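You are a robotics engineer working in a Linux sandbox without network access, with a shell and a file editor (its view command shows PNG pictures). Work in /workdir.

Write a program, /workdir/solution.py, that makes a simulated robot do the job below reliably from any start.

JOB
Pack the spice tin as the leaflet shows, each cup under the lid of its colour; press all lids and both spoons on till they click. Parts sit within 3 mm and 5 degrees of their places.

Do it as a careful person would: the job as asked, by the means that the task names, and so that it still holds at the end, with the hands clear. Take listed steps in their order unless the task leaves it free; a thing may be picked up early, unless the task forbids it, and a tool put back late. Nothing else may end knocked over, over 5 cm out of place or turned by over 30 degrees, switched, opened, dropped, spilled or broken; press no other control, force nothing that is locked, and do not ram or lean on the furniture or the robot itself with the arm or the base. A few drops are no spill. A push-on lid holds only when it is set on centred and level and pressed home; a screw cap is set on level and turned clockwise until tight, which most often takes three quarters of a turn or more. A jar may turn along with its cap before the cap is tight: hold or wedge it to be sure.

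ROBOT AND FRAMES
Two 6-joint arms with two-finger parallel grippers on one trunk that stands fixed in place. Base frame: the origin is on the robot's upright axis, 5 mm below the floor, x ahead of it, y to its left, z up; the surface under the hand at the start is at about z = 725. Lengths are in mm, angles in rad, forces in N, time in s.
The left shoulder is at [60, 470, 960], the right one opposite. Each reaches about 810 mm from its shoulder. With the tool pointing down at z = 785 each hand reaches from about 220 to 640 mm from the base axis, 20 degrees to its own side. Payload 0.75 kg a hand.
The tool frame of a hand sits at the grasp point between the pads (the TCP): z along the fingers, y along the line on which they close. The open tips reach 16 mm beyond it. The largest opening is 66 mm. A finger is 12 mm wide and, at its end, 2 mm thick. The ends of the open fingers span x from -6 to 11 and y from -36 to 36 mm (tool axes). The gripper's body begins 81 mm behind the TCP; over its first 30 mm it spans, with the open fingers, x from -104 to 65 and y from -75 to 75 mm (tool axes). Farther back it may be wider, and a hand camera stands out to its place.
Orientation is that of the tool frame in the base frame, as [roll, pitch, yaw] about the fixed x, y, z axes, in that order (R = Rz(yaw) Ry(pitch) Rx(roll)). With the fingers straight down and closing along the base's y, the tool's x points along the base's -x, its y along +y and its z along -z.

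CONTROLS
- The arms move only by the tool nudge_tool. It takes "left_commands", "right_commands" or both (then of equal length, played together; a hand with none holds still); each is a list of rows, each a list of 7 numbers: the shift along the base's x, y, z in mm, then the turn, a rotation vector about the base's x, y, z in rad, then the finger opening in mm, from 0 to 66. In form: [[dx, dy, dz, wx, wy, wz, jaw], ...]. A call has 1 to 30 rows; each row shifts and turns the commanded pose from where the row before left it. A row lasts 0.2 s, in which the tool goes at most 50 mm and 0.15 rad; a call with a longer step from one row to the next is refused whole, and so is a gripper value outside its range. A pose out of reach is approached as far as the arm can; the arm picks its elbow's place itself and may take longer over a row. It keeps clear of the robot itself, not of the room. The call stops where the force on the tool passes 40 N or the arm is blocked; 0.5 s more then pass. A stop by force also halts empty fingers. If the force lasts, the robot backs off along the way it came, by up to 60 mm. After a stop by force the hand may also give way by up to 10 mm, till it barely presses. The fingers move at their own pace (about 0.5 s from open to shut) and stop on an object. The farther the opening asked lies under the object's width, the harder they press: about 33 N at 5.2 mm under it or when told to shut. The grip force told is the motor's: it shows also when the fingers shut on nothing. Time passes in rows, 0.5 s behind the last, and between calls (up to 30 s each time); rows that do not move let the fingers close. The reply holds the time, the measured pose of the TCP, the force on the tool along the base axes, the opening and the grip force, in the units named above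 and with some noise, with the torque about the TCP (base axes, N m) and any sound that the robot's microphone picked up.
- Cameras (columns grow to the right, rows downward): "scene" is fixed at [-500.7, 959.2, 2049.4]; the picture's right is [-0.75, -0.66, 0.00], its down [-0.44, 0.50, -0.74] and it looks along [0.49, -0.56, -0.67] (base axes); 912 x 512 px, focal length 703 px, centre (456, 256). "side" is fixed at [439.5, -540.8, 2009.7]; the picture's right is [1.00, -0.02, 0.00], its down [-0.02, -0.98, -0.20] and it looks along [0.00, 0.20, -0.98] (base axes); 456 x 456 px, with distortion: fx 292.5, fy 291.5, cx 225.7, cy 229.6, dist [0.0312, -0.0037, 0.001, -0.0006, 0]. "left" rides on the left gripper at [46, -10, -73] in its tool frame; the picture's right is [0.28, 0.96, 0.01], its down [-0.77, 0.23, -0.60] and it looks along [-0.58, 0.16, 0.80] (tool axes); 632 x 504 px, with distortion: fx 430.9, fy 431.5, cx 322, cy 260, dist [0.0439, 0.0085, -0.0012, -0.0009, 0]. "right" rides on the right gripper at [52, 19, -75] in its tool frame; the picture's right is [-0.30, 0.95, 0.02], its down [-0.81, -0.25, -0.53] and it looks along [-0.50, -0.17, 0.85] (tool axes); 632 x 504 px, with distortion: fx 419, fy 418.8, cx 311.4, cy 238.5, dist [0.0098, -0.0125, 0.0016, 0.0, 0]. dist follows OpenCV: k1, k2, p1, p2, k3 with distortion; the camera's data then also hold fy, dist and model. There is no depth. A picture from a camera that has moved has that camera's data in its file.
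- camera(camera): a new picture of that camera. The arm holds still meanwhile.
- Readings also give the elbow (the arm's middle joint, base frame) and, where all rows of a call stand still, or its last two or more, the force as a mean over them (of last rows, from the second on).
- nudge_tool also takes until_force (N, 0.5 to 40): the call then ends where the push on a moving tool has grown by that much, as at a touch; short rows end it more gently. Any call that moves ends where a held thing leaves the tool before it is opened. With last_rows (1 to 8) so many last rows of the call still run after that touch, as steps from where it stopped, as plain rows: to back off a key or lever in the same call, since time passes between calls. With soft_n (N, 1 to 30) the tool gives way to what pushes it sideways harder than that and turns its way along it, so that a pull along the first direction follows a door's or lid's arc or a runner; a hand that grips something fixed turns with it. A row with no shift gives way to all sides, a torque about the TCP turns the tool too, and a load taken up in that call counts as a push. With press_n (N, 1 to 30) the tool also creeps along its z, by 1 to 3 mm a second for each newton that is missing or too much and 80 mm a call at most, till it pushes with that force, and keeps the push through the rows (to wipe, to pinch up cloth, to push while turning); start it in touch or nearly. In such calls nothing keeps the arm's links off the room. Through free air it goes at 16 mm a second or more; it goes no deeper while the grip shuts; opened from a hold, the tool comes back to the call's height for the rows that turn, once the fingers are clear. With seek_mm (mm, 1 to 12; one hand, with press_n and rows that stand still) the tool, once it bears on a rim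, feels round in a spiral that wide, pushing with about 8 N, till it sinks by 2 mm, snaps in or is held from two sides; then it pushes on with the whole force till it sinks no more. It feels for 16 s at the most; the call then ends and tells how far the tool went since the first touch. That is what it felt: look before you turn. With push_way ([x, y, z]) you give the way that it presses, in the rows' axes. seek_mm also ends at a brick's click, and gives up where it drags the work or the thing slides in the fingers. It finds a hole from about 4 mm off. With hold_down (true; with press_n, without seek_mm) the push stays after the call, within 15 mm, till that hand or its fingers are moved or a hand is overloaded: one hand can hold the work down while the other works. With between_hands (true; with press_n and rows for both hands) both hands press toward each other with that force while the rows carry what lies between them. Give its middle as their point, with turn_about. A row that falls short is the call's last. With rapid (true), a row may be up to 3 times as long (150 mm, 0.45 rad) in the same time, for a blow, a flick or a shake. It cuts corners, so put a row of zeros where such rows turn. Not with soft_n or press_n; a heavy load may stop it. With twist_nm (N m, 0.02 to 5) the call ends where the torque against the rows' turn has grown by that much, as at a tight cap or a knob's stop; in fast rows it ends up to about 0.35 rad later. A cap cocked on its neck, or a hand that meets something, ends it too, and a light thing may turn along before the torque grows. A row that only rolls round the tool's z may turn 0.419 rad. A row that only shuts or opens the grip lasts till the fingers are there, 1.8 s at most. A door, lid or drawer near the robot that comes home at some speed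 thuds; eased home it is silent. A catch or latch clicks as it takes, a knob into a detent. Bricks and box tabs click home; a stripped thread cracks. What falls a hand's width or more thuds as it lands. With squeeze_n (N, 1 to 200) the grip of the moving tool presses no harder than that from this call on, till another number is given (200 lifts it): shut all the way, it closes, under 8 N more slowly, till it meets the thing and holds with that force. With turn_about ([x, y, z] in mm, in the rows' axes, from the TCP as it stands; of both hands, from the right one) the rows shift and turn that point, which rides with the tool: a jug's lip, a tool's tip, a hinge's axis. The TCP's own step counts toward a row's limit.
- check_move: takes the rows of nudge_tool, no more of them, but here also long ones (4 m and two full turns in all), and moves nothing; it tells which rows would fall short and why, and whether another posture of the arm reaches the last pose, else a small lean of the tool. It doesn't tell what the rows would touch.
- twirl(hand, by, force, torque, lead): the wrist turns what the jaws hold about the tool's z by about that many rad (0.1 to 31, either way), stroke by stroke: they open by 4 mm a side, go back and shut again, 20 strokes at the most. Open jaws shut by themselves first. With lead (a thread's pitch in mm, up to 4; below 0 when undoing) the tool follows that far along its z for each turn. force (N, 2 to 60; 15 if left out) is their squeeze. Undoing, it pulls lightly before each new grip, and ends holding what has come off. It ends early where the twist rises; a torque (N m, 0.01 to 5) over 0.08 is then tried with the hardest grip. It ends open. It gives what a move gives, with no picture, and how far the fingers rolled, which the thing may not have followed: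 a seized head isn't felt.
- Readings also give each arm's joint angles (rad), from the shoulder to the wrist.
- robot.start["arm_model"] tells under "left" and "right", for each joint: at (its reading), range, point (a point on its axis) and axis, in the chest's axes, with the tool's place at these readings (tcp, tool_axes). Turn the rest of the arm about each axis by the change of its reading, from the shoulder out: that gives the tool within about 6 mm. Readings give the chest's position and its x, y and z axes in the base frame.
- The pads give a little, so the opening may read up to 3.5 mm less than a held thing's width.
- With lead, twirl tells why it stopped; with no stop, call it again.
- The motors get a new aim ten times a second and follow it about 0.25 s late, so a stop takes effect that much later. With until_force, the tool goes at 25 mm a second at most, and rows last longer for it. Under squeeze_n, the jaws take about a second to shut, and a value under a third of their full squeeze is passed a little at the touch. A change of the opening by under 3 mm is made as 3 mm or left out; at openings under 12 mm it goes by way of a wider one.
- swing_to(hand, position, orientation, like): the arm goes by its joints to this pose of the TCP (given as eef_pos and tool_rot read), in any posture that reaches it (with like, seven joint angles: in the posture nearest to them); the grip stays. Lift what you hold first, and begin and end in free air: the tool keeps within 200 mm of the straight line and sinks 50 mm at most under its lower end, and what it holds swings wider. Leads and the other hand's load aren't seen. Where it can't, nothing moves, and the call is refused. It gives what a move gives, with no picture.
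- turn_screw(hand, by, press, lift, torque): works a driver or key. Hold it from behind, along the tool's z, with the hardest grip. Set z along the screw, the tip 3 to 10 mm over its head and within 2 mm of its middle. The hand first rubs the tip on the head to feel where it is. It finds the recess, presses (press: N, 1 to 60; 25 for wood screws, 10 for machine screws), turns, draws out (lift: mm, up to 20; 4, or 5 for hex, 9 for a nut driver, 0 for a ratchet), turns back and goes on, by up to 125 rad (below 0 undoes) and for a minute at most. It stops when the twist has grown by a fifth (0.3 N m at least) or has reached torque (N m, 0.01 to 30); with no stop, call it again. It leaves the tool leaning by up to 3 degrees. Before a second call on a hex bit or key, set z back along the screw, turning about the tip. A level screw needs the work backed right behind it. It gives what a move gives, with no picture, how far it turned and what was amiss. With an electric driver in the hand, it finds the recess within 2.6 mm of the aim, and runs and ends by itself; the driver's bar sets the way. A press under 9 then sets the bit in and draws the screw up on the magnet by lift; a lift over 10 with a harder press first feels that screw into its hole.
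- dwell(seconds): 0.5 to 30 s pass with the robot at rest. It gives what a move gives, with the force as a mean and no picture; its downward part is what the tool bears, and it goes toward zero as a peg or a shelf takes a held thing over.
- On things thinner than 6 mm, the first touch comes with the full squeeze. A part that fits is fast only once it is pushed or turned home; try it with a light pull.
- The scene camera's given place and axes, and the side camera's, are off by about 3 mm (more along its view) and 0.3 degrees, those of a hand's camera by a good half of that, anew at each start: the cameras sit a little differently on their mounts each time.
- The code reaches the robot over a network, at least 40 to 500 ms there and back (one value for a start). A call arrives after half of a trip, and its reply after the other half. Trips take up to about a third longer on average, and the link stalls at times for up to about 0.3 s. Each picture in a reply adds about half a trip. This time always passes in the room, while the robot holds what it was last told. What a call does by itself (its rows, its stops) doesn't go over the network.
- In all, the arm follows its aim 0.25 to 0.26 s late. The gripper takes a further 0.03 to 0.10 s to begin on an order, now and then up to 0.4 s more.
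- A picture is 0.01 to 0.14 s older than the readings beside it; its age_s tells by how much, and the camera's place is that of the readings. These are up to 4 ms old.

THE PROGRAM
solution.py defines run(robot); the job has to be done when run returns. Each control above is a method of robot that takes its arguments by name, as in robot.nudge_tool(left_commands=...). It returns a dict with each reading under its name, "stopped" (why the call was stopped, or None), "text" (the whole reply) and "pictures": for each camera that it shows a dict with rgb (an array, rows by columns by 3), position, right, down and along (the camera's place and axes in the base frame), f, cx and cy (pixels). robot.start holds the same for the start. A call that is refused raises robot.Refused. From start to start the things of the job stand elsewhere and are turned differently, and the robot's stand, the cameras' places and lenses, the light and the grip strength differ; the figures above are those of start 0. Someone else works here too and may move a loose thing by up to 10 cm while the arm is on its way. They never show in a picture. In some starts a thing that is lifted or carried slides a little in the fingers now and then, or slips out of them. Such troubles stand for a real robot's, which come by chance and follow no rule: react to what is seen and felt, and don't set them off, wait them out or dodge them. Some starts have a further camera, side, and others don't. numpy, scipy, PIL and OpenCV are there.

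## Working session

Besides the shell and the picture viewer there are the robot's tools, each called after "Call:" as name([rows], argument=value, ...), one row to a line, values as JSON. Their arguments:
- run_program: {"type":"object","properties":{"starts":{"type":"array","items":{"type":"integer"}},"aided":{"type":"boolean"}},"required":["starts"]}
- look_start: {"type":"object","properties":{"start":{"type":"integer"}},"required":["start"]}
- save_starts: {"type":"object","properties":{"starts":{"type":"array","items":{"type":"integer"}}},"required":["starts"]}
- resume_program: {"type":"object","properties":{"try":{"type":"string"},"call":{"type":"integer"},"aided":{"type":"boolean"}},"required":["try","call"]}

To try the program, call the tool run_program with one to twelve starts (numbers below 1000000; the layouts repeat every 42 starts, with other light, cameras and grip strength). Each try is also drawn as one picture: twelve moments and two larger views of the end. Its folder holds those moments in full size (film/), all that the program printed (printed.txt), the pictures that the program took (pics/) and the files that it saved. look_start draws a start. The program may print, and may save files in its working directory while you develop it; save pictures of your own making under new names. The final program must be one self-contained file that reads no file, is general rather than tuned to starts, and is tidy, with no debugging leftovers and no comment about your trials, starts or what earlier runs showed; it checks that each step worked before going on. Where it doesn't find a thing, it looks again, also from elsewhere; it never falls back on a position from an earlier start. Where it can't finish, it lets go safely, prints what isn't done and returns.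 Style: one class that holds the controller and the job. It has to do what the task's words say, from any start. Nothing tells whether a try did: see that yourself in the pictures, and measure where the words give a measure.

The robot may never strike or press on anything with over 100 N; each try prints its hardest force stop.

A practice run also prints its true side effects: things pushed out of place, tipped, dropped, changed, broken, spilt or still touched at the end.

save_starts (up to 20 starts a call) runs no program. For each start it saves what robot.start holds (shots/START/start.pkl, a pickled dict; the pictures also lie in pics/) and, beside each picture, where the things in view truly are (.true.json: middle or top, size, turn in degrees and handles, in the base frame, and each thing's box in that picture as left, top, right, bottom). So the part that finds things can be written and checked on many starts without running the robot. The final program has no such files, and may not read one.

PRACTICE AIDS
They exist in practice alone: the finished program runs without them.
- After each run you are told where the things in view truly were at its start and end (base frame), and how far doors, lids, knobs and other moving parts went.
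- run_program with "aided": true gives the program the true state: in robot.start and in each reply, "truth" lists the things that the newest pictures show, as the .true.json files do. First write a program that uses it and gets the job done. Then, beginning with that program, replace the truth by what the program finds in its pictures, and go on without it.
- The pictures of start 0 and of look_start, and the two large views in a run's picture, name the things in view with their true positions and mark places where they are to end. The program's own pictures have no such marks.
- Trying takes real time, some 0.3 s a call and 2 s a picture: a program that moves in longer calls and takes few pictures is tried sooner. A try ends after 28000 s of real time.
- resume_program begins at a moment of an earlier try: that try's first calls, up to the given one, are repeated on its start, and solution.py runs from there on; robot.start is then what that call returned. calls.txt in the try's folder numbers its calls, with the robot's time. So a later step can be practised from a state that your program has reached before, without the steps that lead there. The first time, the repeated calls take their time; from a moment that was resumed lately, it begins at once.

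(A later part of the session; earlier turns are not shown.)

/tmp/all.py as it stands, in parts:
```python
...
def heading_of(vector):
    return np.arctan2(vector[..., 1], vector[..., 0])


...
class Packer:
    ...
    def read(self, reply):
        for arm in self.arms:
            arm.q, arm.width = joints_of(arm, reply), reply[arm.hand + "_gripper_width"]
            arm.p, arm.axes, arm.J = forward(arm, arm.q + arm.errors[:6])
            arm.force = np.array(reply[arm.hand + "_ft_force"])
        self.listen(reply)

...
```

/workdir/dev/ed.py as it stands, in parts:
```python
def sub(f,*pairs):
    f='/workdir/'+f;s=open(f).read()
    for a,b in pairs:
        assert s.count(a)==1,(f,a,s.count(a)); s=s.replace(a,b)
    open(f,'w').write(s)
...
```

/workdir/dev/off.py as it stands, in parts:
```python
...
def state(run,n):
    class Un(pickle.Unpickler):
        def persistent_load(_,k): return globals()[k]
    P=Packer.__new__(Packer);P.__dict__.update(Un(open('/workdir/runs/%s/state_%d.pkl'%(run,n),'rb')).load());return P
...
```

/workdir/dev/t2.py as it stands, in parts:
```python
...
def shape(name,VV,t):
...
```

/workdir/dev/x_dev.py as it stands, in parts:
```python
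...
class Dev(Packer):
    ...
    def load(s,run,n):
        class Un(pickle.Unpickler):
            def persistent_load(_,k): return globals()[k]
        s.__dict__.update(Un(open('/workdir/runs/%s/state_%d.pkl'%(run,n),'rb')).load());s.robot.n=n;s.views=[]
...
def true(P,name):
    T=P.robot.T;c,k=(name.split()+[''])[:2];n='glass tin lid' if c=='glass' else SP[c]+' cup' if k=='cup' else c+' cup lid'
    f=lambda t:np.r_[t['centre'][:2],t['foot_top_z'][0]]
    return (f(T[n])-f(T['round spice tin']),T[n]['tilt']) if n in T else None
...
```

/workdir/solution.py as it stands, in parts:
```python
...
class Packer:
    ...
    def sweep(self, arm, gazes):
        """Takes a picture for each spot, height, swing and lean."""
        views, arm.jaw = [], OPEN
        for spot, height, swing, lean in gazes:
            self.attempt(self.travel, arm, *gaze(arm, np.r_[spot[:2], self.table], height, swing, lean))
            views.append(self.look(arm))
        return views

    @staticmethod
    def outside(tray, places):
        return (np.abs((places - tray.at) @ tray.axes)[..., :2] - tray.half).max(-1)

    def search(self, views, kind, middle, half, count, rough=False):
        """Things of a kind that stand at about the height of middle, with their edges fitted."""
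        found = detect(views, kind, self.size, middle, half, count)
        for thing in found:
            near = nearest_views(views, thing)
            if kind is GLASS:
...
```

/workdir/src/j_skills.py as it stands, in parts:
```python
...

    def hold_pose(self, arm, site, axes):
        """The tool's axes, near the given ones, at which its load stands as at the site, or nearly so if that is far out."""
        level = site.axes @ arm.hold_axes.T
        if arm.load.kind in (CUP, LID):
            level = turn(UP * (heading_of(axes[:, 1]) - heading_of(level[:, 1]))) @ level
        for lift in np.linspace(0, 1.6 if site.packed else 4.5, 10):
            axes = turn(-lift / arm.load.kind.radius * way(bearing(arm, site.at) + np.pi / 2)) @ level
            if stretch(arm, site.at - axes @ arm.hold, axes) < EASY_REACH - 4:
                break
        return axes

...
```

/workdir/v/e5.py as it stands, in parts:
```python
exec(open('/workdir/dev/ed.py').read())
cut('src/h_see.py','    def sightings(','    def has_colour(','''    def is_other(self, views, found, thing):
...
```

View /workdir/start0/pics/000_right.png

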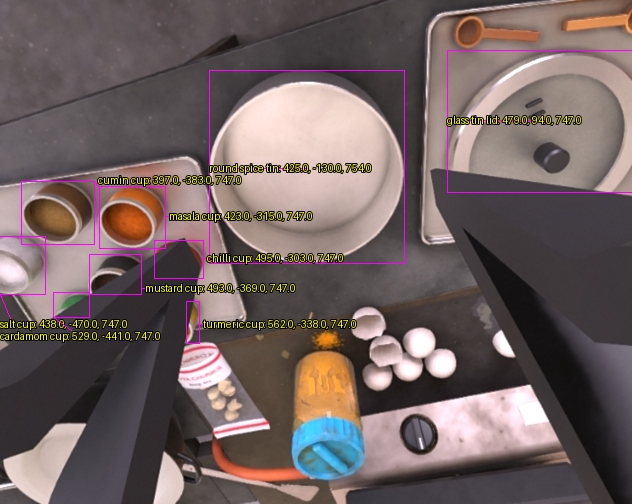

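```bash
cd /workdir && python - <<'E'
import json,glob
import numpy as np
out=[]
for s in range(40):
    T={}
    for f in glob.glob(f'/workdir/shots/{s}/pics/*.true.json'):
        j=json.load(open(f));T.update({t['name']:t for t in (j if isinstance(j,list) else j['things'])})
    out.append(T.get('round spice tin',{}).get('yaw'))
print(out); print(sorted(T))
E
python - <<'E'
import cv2,glob,numpy as np
ims=[]
for d in sorted(glob.glob('/workdir/runs/05[45]_*')):
    im=cv2.imread(sorted(glob.glob(d+'/film/*.png'))[-1]);ims.append(cv2.resize(im,(400,225),interpolation=cv2.INTER_AREA))
print(im.shape,len(ims))
E
```

```text
[1.0, -87.0, -108.0, -97.0, -66.0, -93.0, 4.0, -95.0, -86.0, -76.0, -108.0, 109.0, -90.0, 95.0, -112.0, -85.0, 173.0, 0.0, -98.0, -82.0, -109.0, -83.0, -101.0, -115.0, -75.0, -72.0, -93.0, -175.0, 38.0, -93.0, -73.0, 83.0, -19.0, -163.0, 5.0, 167.0, -98.0, -170.0, -90.0, 93.0]
['black cup lid', 'brown cup lid', 'cardamom cup', 'chilli cup', 'cumin cup', 'glass tin lid', 'green cup lid', 'masala cup', 'mustard cup', 'orange cup lid', 'red cup lid', 'round spice tin', 'salt cup', 'turmeric cup', 'white cup lid', 'yellow cup lid']
(400, 640, 3) 24
```

```bash
cd /workdir && python - <<'E'
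exec(open('dev/off.py').read())
seen={}
for d in sorted(glob.glob('/workdir/runs/05[0-5]_*')):
    run=d.split('/')[-1];st=int(run.split('start')[1])
    try:
        n=min(int(f.split('_')[-1][:-4]) for f in glob.glob(d+'/state_*.pkl'));P=state(run,n)
        T=pickle.load(open(d+'/views.pkl','rb'))[1]
    except Exception as e: continue
    if 'round spice tin' not in T: continue
    e=P.area[np.argmin(P.area[:,0])] if hasattr(P,'area') else np.array([-1,0,0])
    seen.setdefault(st%42,[]).append('%d: tin %.0f edge %.0f trays %.0f %.0f'%(st,T['round spice tin']['yaw']+90,np.degrees(heading_of(-e)),*[np.degrees(heading_of(t.axes[:,0])) for t in P.trays]))
for k in sorted(seen): print(k,' | '.join(seen[k][:2]))
E
```

```text
0 42: tin 91 edge -0 trays -7 -10 | 84: tin 91 edge 0 trays -7 -10
1 43: tin 3 edge 9 trays 9 8 | 127: tin 3 edge 9 trays 9 9
2 44: tin -18 edge -10 trays -3 -22
3 45: tin -7 edge 1 trays 0 5 | 87: tin -7 edge 1 trays -3 5
4 46: tin 24 edge 3 trays 1 0
5 5: tin -3 edge 3 trays 11 8 | 131: tin -3 edge 3 trays 11 8
6 48: tin 94 edge 7 trays 6 8
7 49: tin -5 edge -8 trays -4 -9
8 50: tin 4 edge -0 trays -6 7 | 92: tin 4 edge -0 trays -6 7
9 51: tin 14 edge 7 trays 11 14 | 135: tin 14 edge 7 trays 10 15
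10 52: tin -18 edge 3 trays 3 0 | 136: tin -18 edge 3 trays 3 0
11 53: tin 199 edge 9 trays 6 8 | 53: tin 199 edge 9 trays 6 8
12 54: tin 0 edge -7 trays -3 -9
13 55: tin 185 edge 11 trays 6 9 | 139: tin 185 edge 11 trays 4 9
14 14: tin -22 edge -9 trays -9 -17 | 56: tin -22 edge -9 trays -9 -17
15 57: tin 5 edge 6 trays 4 5
16 58: tin 263 edge -10 trays -19 -9
17 59: tin 90 edge -9 trays -9 -13
18 18: tin -8 edge 3 trays -6 7 | 60: tin -8 edge 3 trays -7 7
19 61: tin 8 edge 11 trays 3 11 | 145: tin 8 edge 11 trays 3 11
20 62: tin -19 edge -7 trays -4 2
21 147: tin 7 edge -11 trays -7 -8
22 64: tin -11 edge -8 trays -7 -8
23 23: tin -25 edge -4 trays -10 1 | 149: tin -25 edge -4 trays -11 2
24 66: tin 15 edge -5 trays -14 -10 | 108: tin 15 edge -5 trays -14 -9
25 67: tin 18 edge 15 trays 13 14 | 109: tin 18 edge 15 trays 10 14
26 26: tin -3 edge -13 trays -9 -15 | 68: tin -3 edge -14 trays -9 -17
27 27: tin -85 edge 4 trays 1 10 | 69: tin -85 edge 4 trays 1 10
28 70: tin 128 edge 12 trays 17 9 | 112: tin 128 edge 12 trays 17 9
29 155: tin -3 edge 2 trays -10 11
30 30: tin 17 edge 14 trays 4 19 | 156: tin 17 edge 14 trays 4 19
31 31: tin 173 edge -9 trays -11 -5 | 31: tin 173 edge -9 trays -11 -5
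32 32: tin 71 edge -8 trays -9 -6
33 33: tin -73 edge -1 trays 6 8
35 35: tin 257 edge 4 trays 11 5 | 161: tin 257 edge 4 trays 10 5
36 36: tin -8 edge -13 trays -7 -18
37 37: tin -80 edge 2 trays 10 -3
38 38: tin 0 edge 0 trays -3 -7
39 39: tin 183 edge 3 trays 6 2
```

```bash
cd /workdir && ls runs/055_start149/pics | grep png | head -12; python - <<'E'
import cv2,glob,numpy as np
sift=cv2.SIFT_create(3000)
ref=cv2.imread('/workdir/runs/055_start136/film/00_0s.png')
cv2.imwrite('/workdir/v/b.png',ref)
ims=[]
for d in sorted(glob.glob('/workdir/runs/055_*')):
    fs=sorted(glob.glob(d+'/pics/*right.png'))[1:3]
    ims.append(cv2.resize(cv2.imread(fs[0]),(420,335),interpolation=cv2.INTER_AREA))
cv2.imwrite('/workdir/v/a.png',np.vstack([np.hstack(ims[i:i+4]) for i in range(0,12,4)]))
E
```

```text
000_left.png
000_right.png
000_scene.png
000_side.png
007_right.png
010_right.png
012_right.png
015_right.png
017_right.png
020_right.png
022_right.png
026_left.png
```

View /workdir/v/a.png

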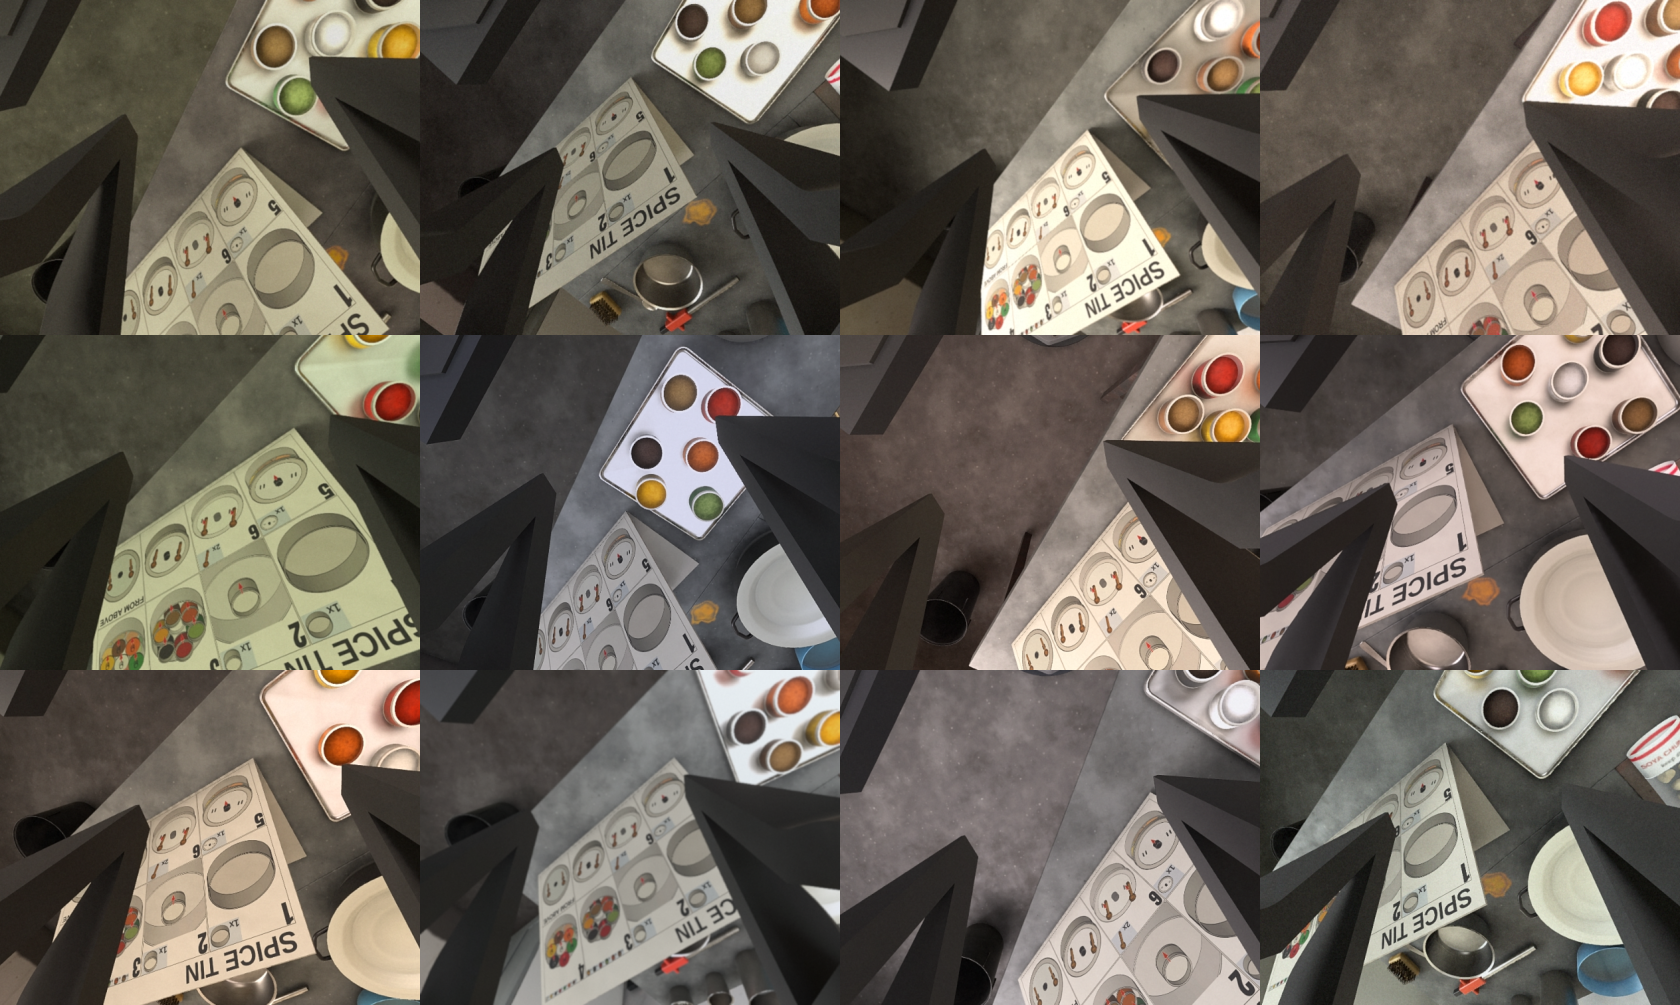

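```bash
cd /workdir && python - <<'E'
import cv2,glob,numpy as np
ref=cv2.imread(sorted(glob.glob('/workdir/runs/055_start136/film/*.png'))[-1])[22:72,410:462]
ims=[]
for d in sorted(glob.glob('/workdir/runs/05[345]_*')):
    best=None
    for f in sorted(glob.glob(d+'/film/*.png')):
        im=cv2.imread(f);im=cv2.copyMakeBorder(im,20,0,0,0,cv2.BORDER_CONSTANT)
        r=cv2.matchTemplate(im,ref,cv2.TM_CCOEFF_NORMED);_,s,_,(x,y)=cv2.minMaxLoc(r)
        if best is None or s>best[0]: best=(s,im[y:y+50,x:x+52])
    c=cv2.resize(best[1],None,fx=3.5,fy=3.5,interpolation=cv2.INTER_CUBIC);cv2.putText(c,d.split('start')[1],(2,14),0,.5,(255,0,255),2);ims.append(c)
cv2.imwrite('/workdir/v/a.png',np.vstack([np.hstack(ims[i:i+9]) for i in range(0,36,9)]))
E
```

```text
(no output)
```

View /workdir/v/a.png

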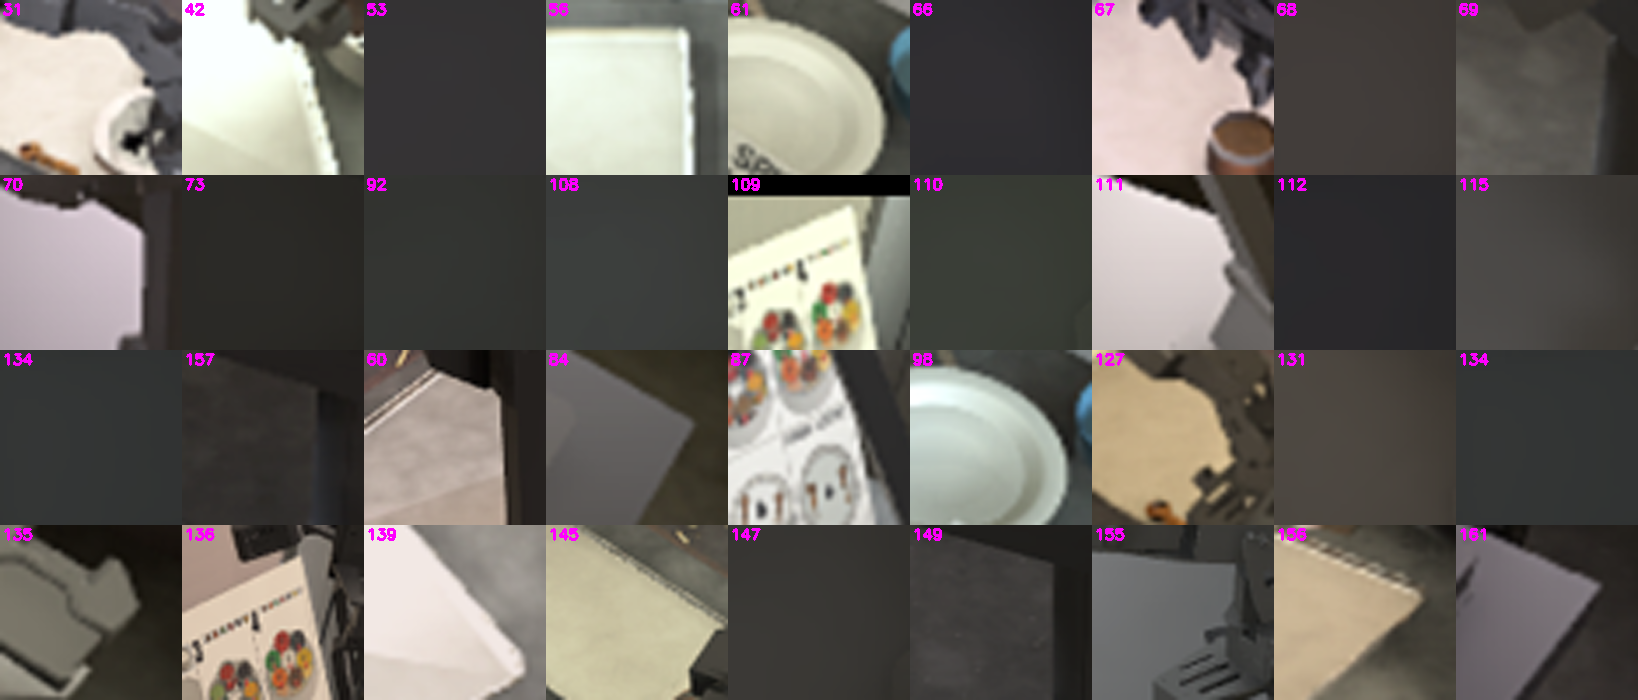

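```bash
cd /workdir && cat > dev/a_leaf.py <<'E'
import cv2,glob,sys,numpy as np
sift=cv2.SIFT_create(2500)
ref=cv2.imread('/workdir/runs/055_start136/pics/007_right.png')
m=np.zeros(ref.shape[:2],np.uint8);cv2.fillPoly(m,[np.array([(445,150),(630,370),(630,503),(140,503),(165,320)])],255)
k0,d0=sift.detectAndCompute(ref,m);ims=[]
for d in sorted(glob.glob('/workdir/runs/'+sys.argv[1])):
    best=(-1,np.zeros((130,190,3),np.uint8))
    for f in sorted(glob.glob(d+'/pics/0[0-6]*.png')):
        if 'left' in f: continue
        im=cv2.imread(f)
        if 'right' not in f: im=cv2.resize(im,None,fx=2,fy=2,interpolation=cv2.INTER_CUBIC)
        k,dd=sift.detectAndCompute(im,None)
        g=[a for a,b in cv2.BFMatcher().knnMatch(d0,dd,2) if a.distance<.8*b.distance]
        if len(g)<12: continue
        H,ok=cv2.findHomography(np.float32([k[a.trainIdx].pt for a in g]),np.float32([k0[a.queryIdx].pt for a in g]),cv2.RANSAC,3)
        if H is None or ok.sum()<12: continue
        w=cv2.warpPerspective(im,H,(640,560),flags=cv2.INTER_CUBIC)[400:530,130:320]
        s=np.corrcoef(w[:100,20:].mean(2).ravel(),ref[400:500,150:320].mean(2).ravel())[0,1]
        if s>best[0]: best=(s,w)
    c=best[1].astype(float);c=(c/np.maximum(np.percentile(c.reshape(-1,3),85,0),1)*220).clip(0,255).astype(np.uint8)
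    cv2.putText(c,d.split('start')[1],(2,14),0,.5,(255,0,255),2);ims.append(c)
ims+=[ims[0]*0]*(-len(ims)%6)
cv2.imwrite('/workdir/v/a.png',np.vstack([np.hstack(ims[i:i+6]) for i in range(0,len(ims),6)]))
E
timeout 560 python dev/a_leaf.py '05[45]_*' 2>/dev/null
```

```text
(no output)
```

View /workdir/v/a.png

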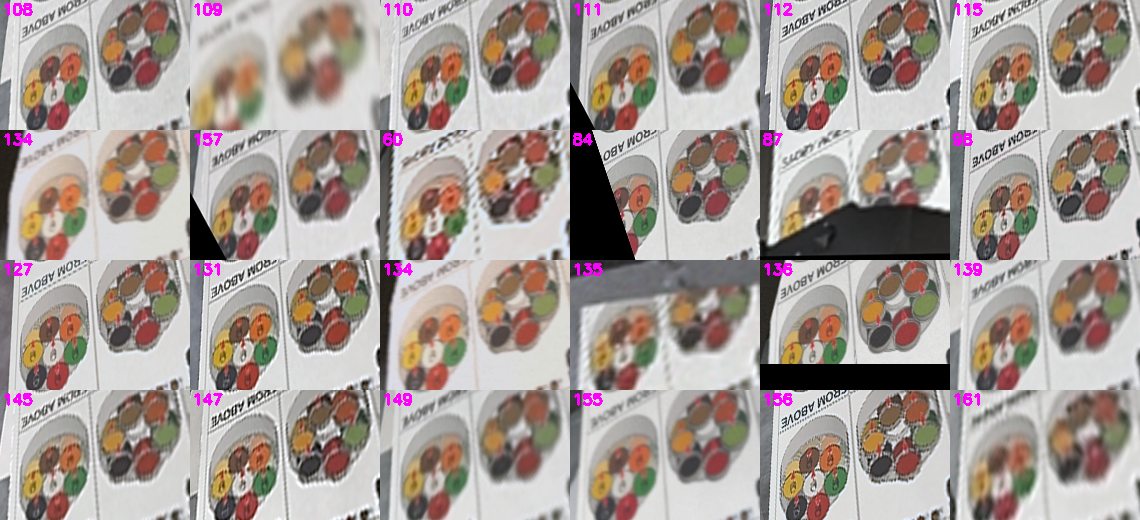

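```bash
cd /workdir && awk 'length($0)>130 {print FILENAME": "$0}' src/*.py; python - <<'E'
import ast,re,collections
s=open('/workdir/solution.py').read();t=ast.parse(s)
words=collections.Counter(re.findall(r'[A-Za-z_]\w*',s))
for n in ast.walk(t):
    if isinstance(n,(ast.FunctionDef,ast.ClassDef)) and words[n.name]<2: print('unused def',n.name)
    if isinstance(n,ast.FunctionDef):
        st={x.id for x in ast.walk(n) if isinstance(x,ast.Name) and isinstance(x.ctx,ast.Store)}|{a.arg for a in n.args.args}
        ld={x.id for x in ast.walk(n) if isinstance(x,ast.Name) and isinstance(x.ctx,ast.Load)}
        if st-ld-{'_'}: print(n.name,st-ld-{'_'})
for n in t.body:
    if isinstance(n,ast.Assign):
        for x in n.targets:
            if isinstance(x,ast.Name) and words[x.id]<2: print('unused',x.id)
st={x.attr for x in ast.walk(t) if isinstance(x,ast.Attribute) and isinstance(x.ctx,ast.Store)};ld={x.attr for x in ast.walk(t) if isinstance(x,ast.Attribute) and isinstance(x.ctx,ast.Load)}
print(st-ld)
E
grep -n "print\|open(\|truth\|pickle" solution.py
```

```text
src/j_skills.py:         room += [norm((spots - other.at)[:, :2]) - 2 * radius for other in self.parts if other.packed and other.kind is thing.kind]
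hold_pose {'self'}
set()
1559:            print(f"Stopped because {trouble}. Not packed: {left or 'all parts'}.")
```

```bash
cd /workdir && python - <<'E'
exec(open('/workdir/dev/ed.py').read())
sub('src/j_skills.py',("- 2 * radius for other in self.parts","- 2 * radius\n                 for other in self.parts"),
("    def hold_pose(self, arm, site, axes):","    @staticmethod\n    def hold_pose(arm, site, axes):"))
E
python dev/build.py && rm -rf dev/src_v6 && cp -r src dev/src_v6 && cp solution.py dev/final_v6.py
```

```text
(no output)
```

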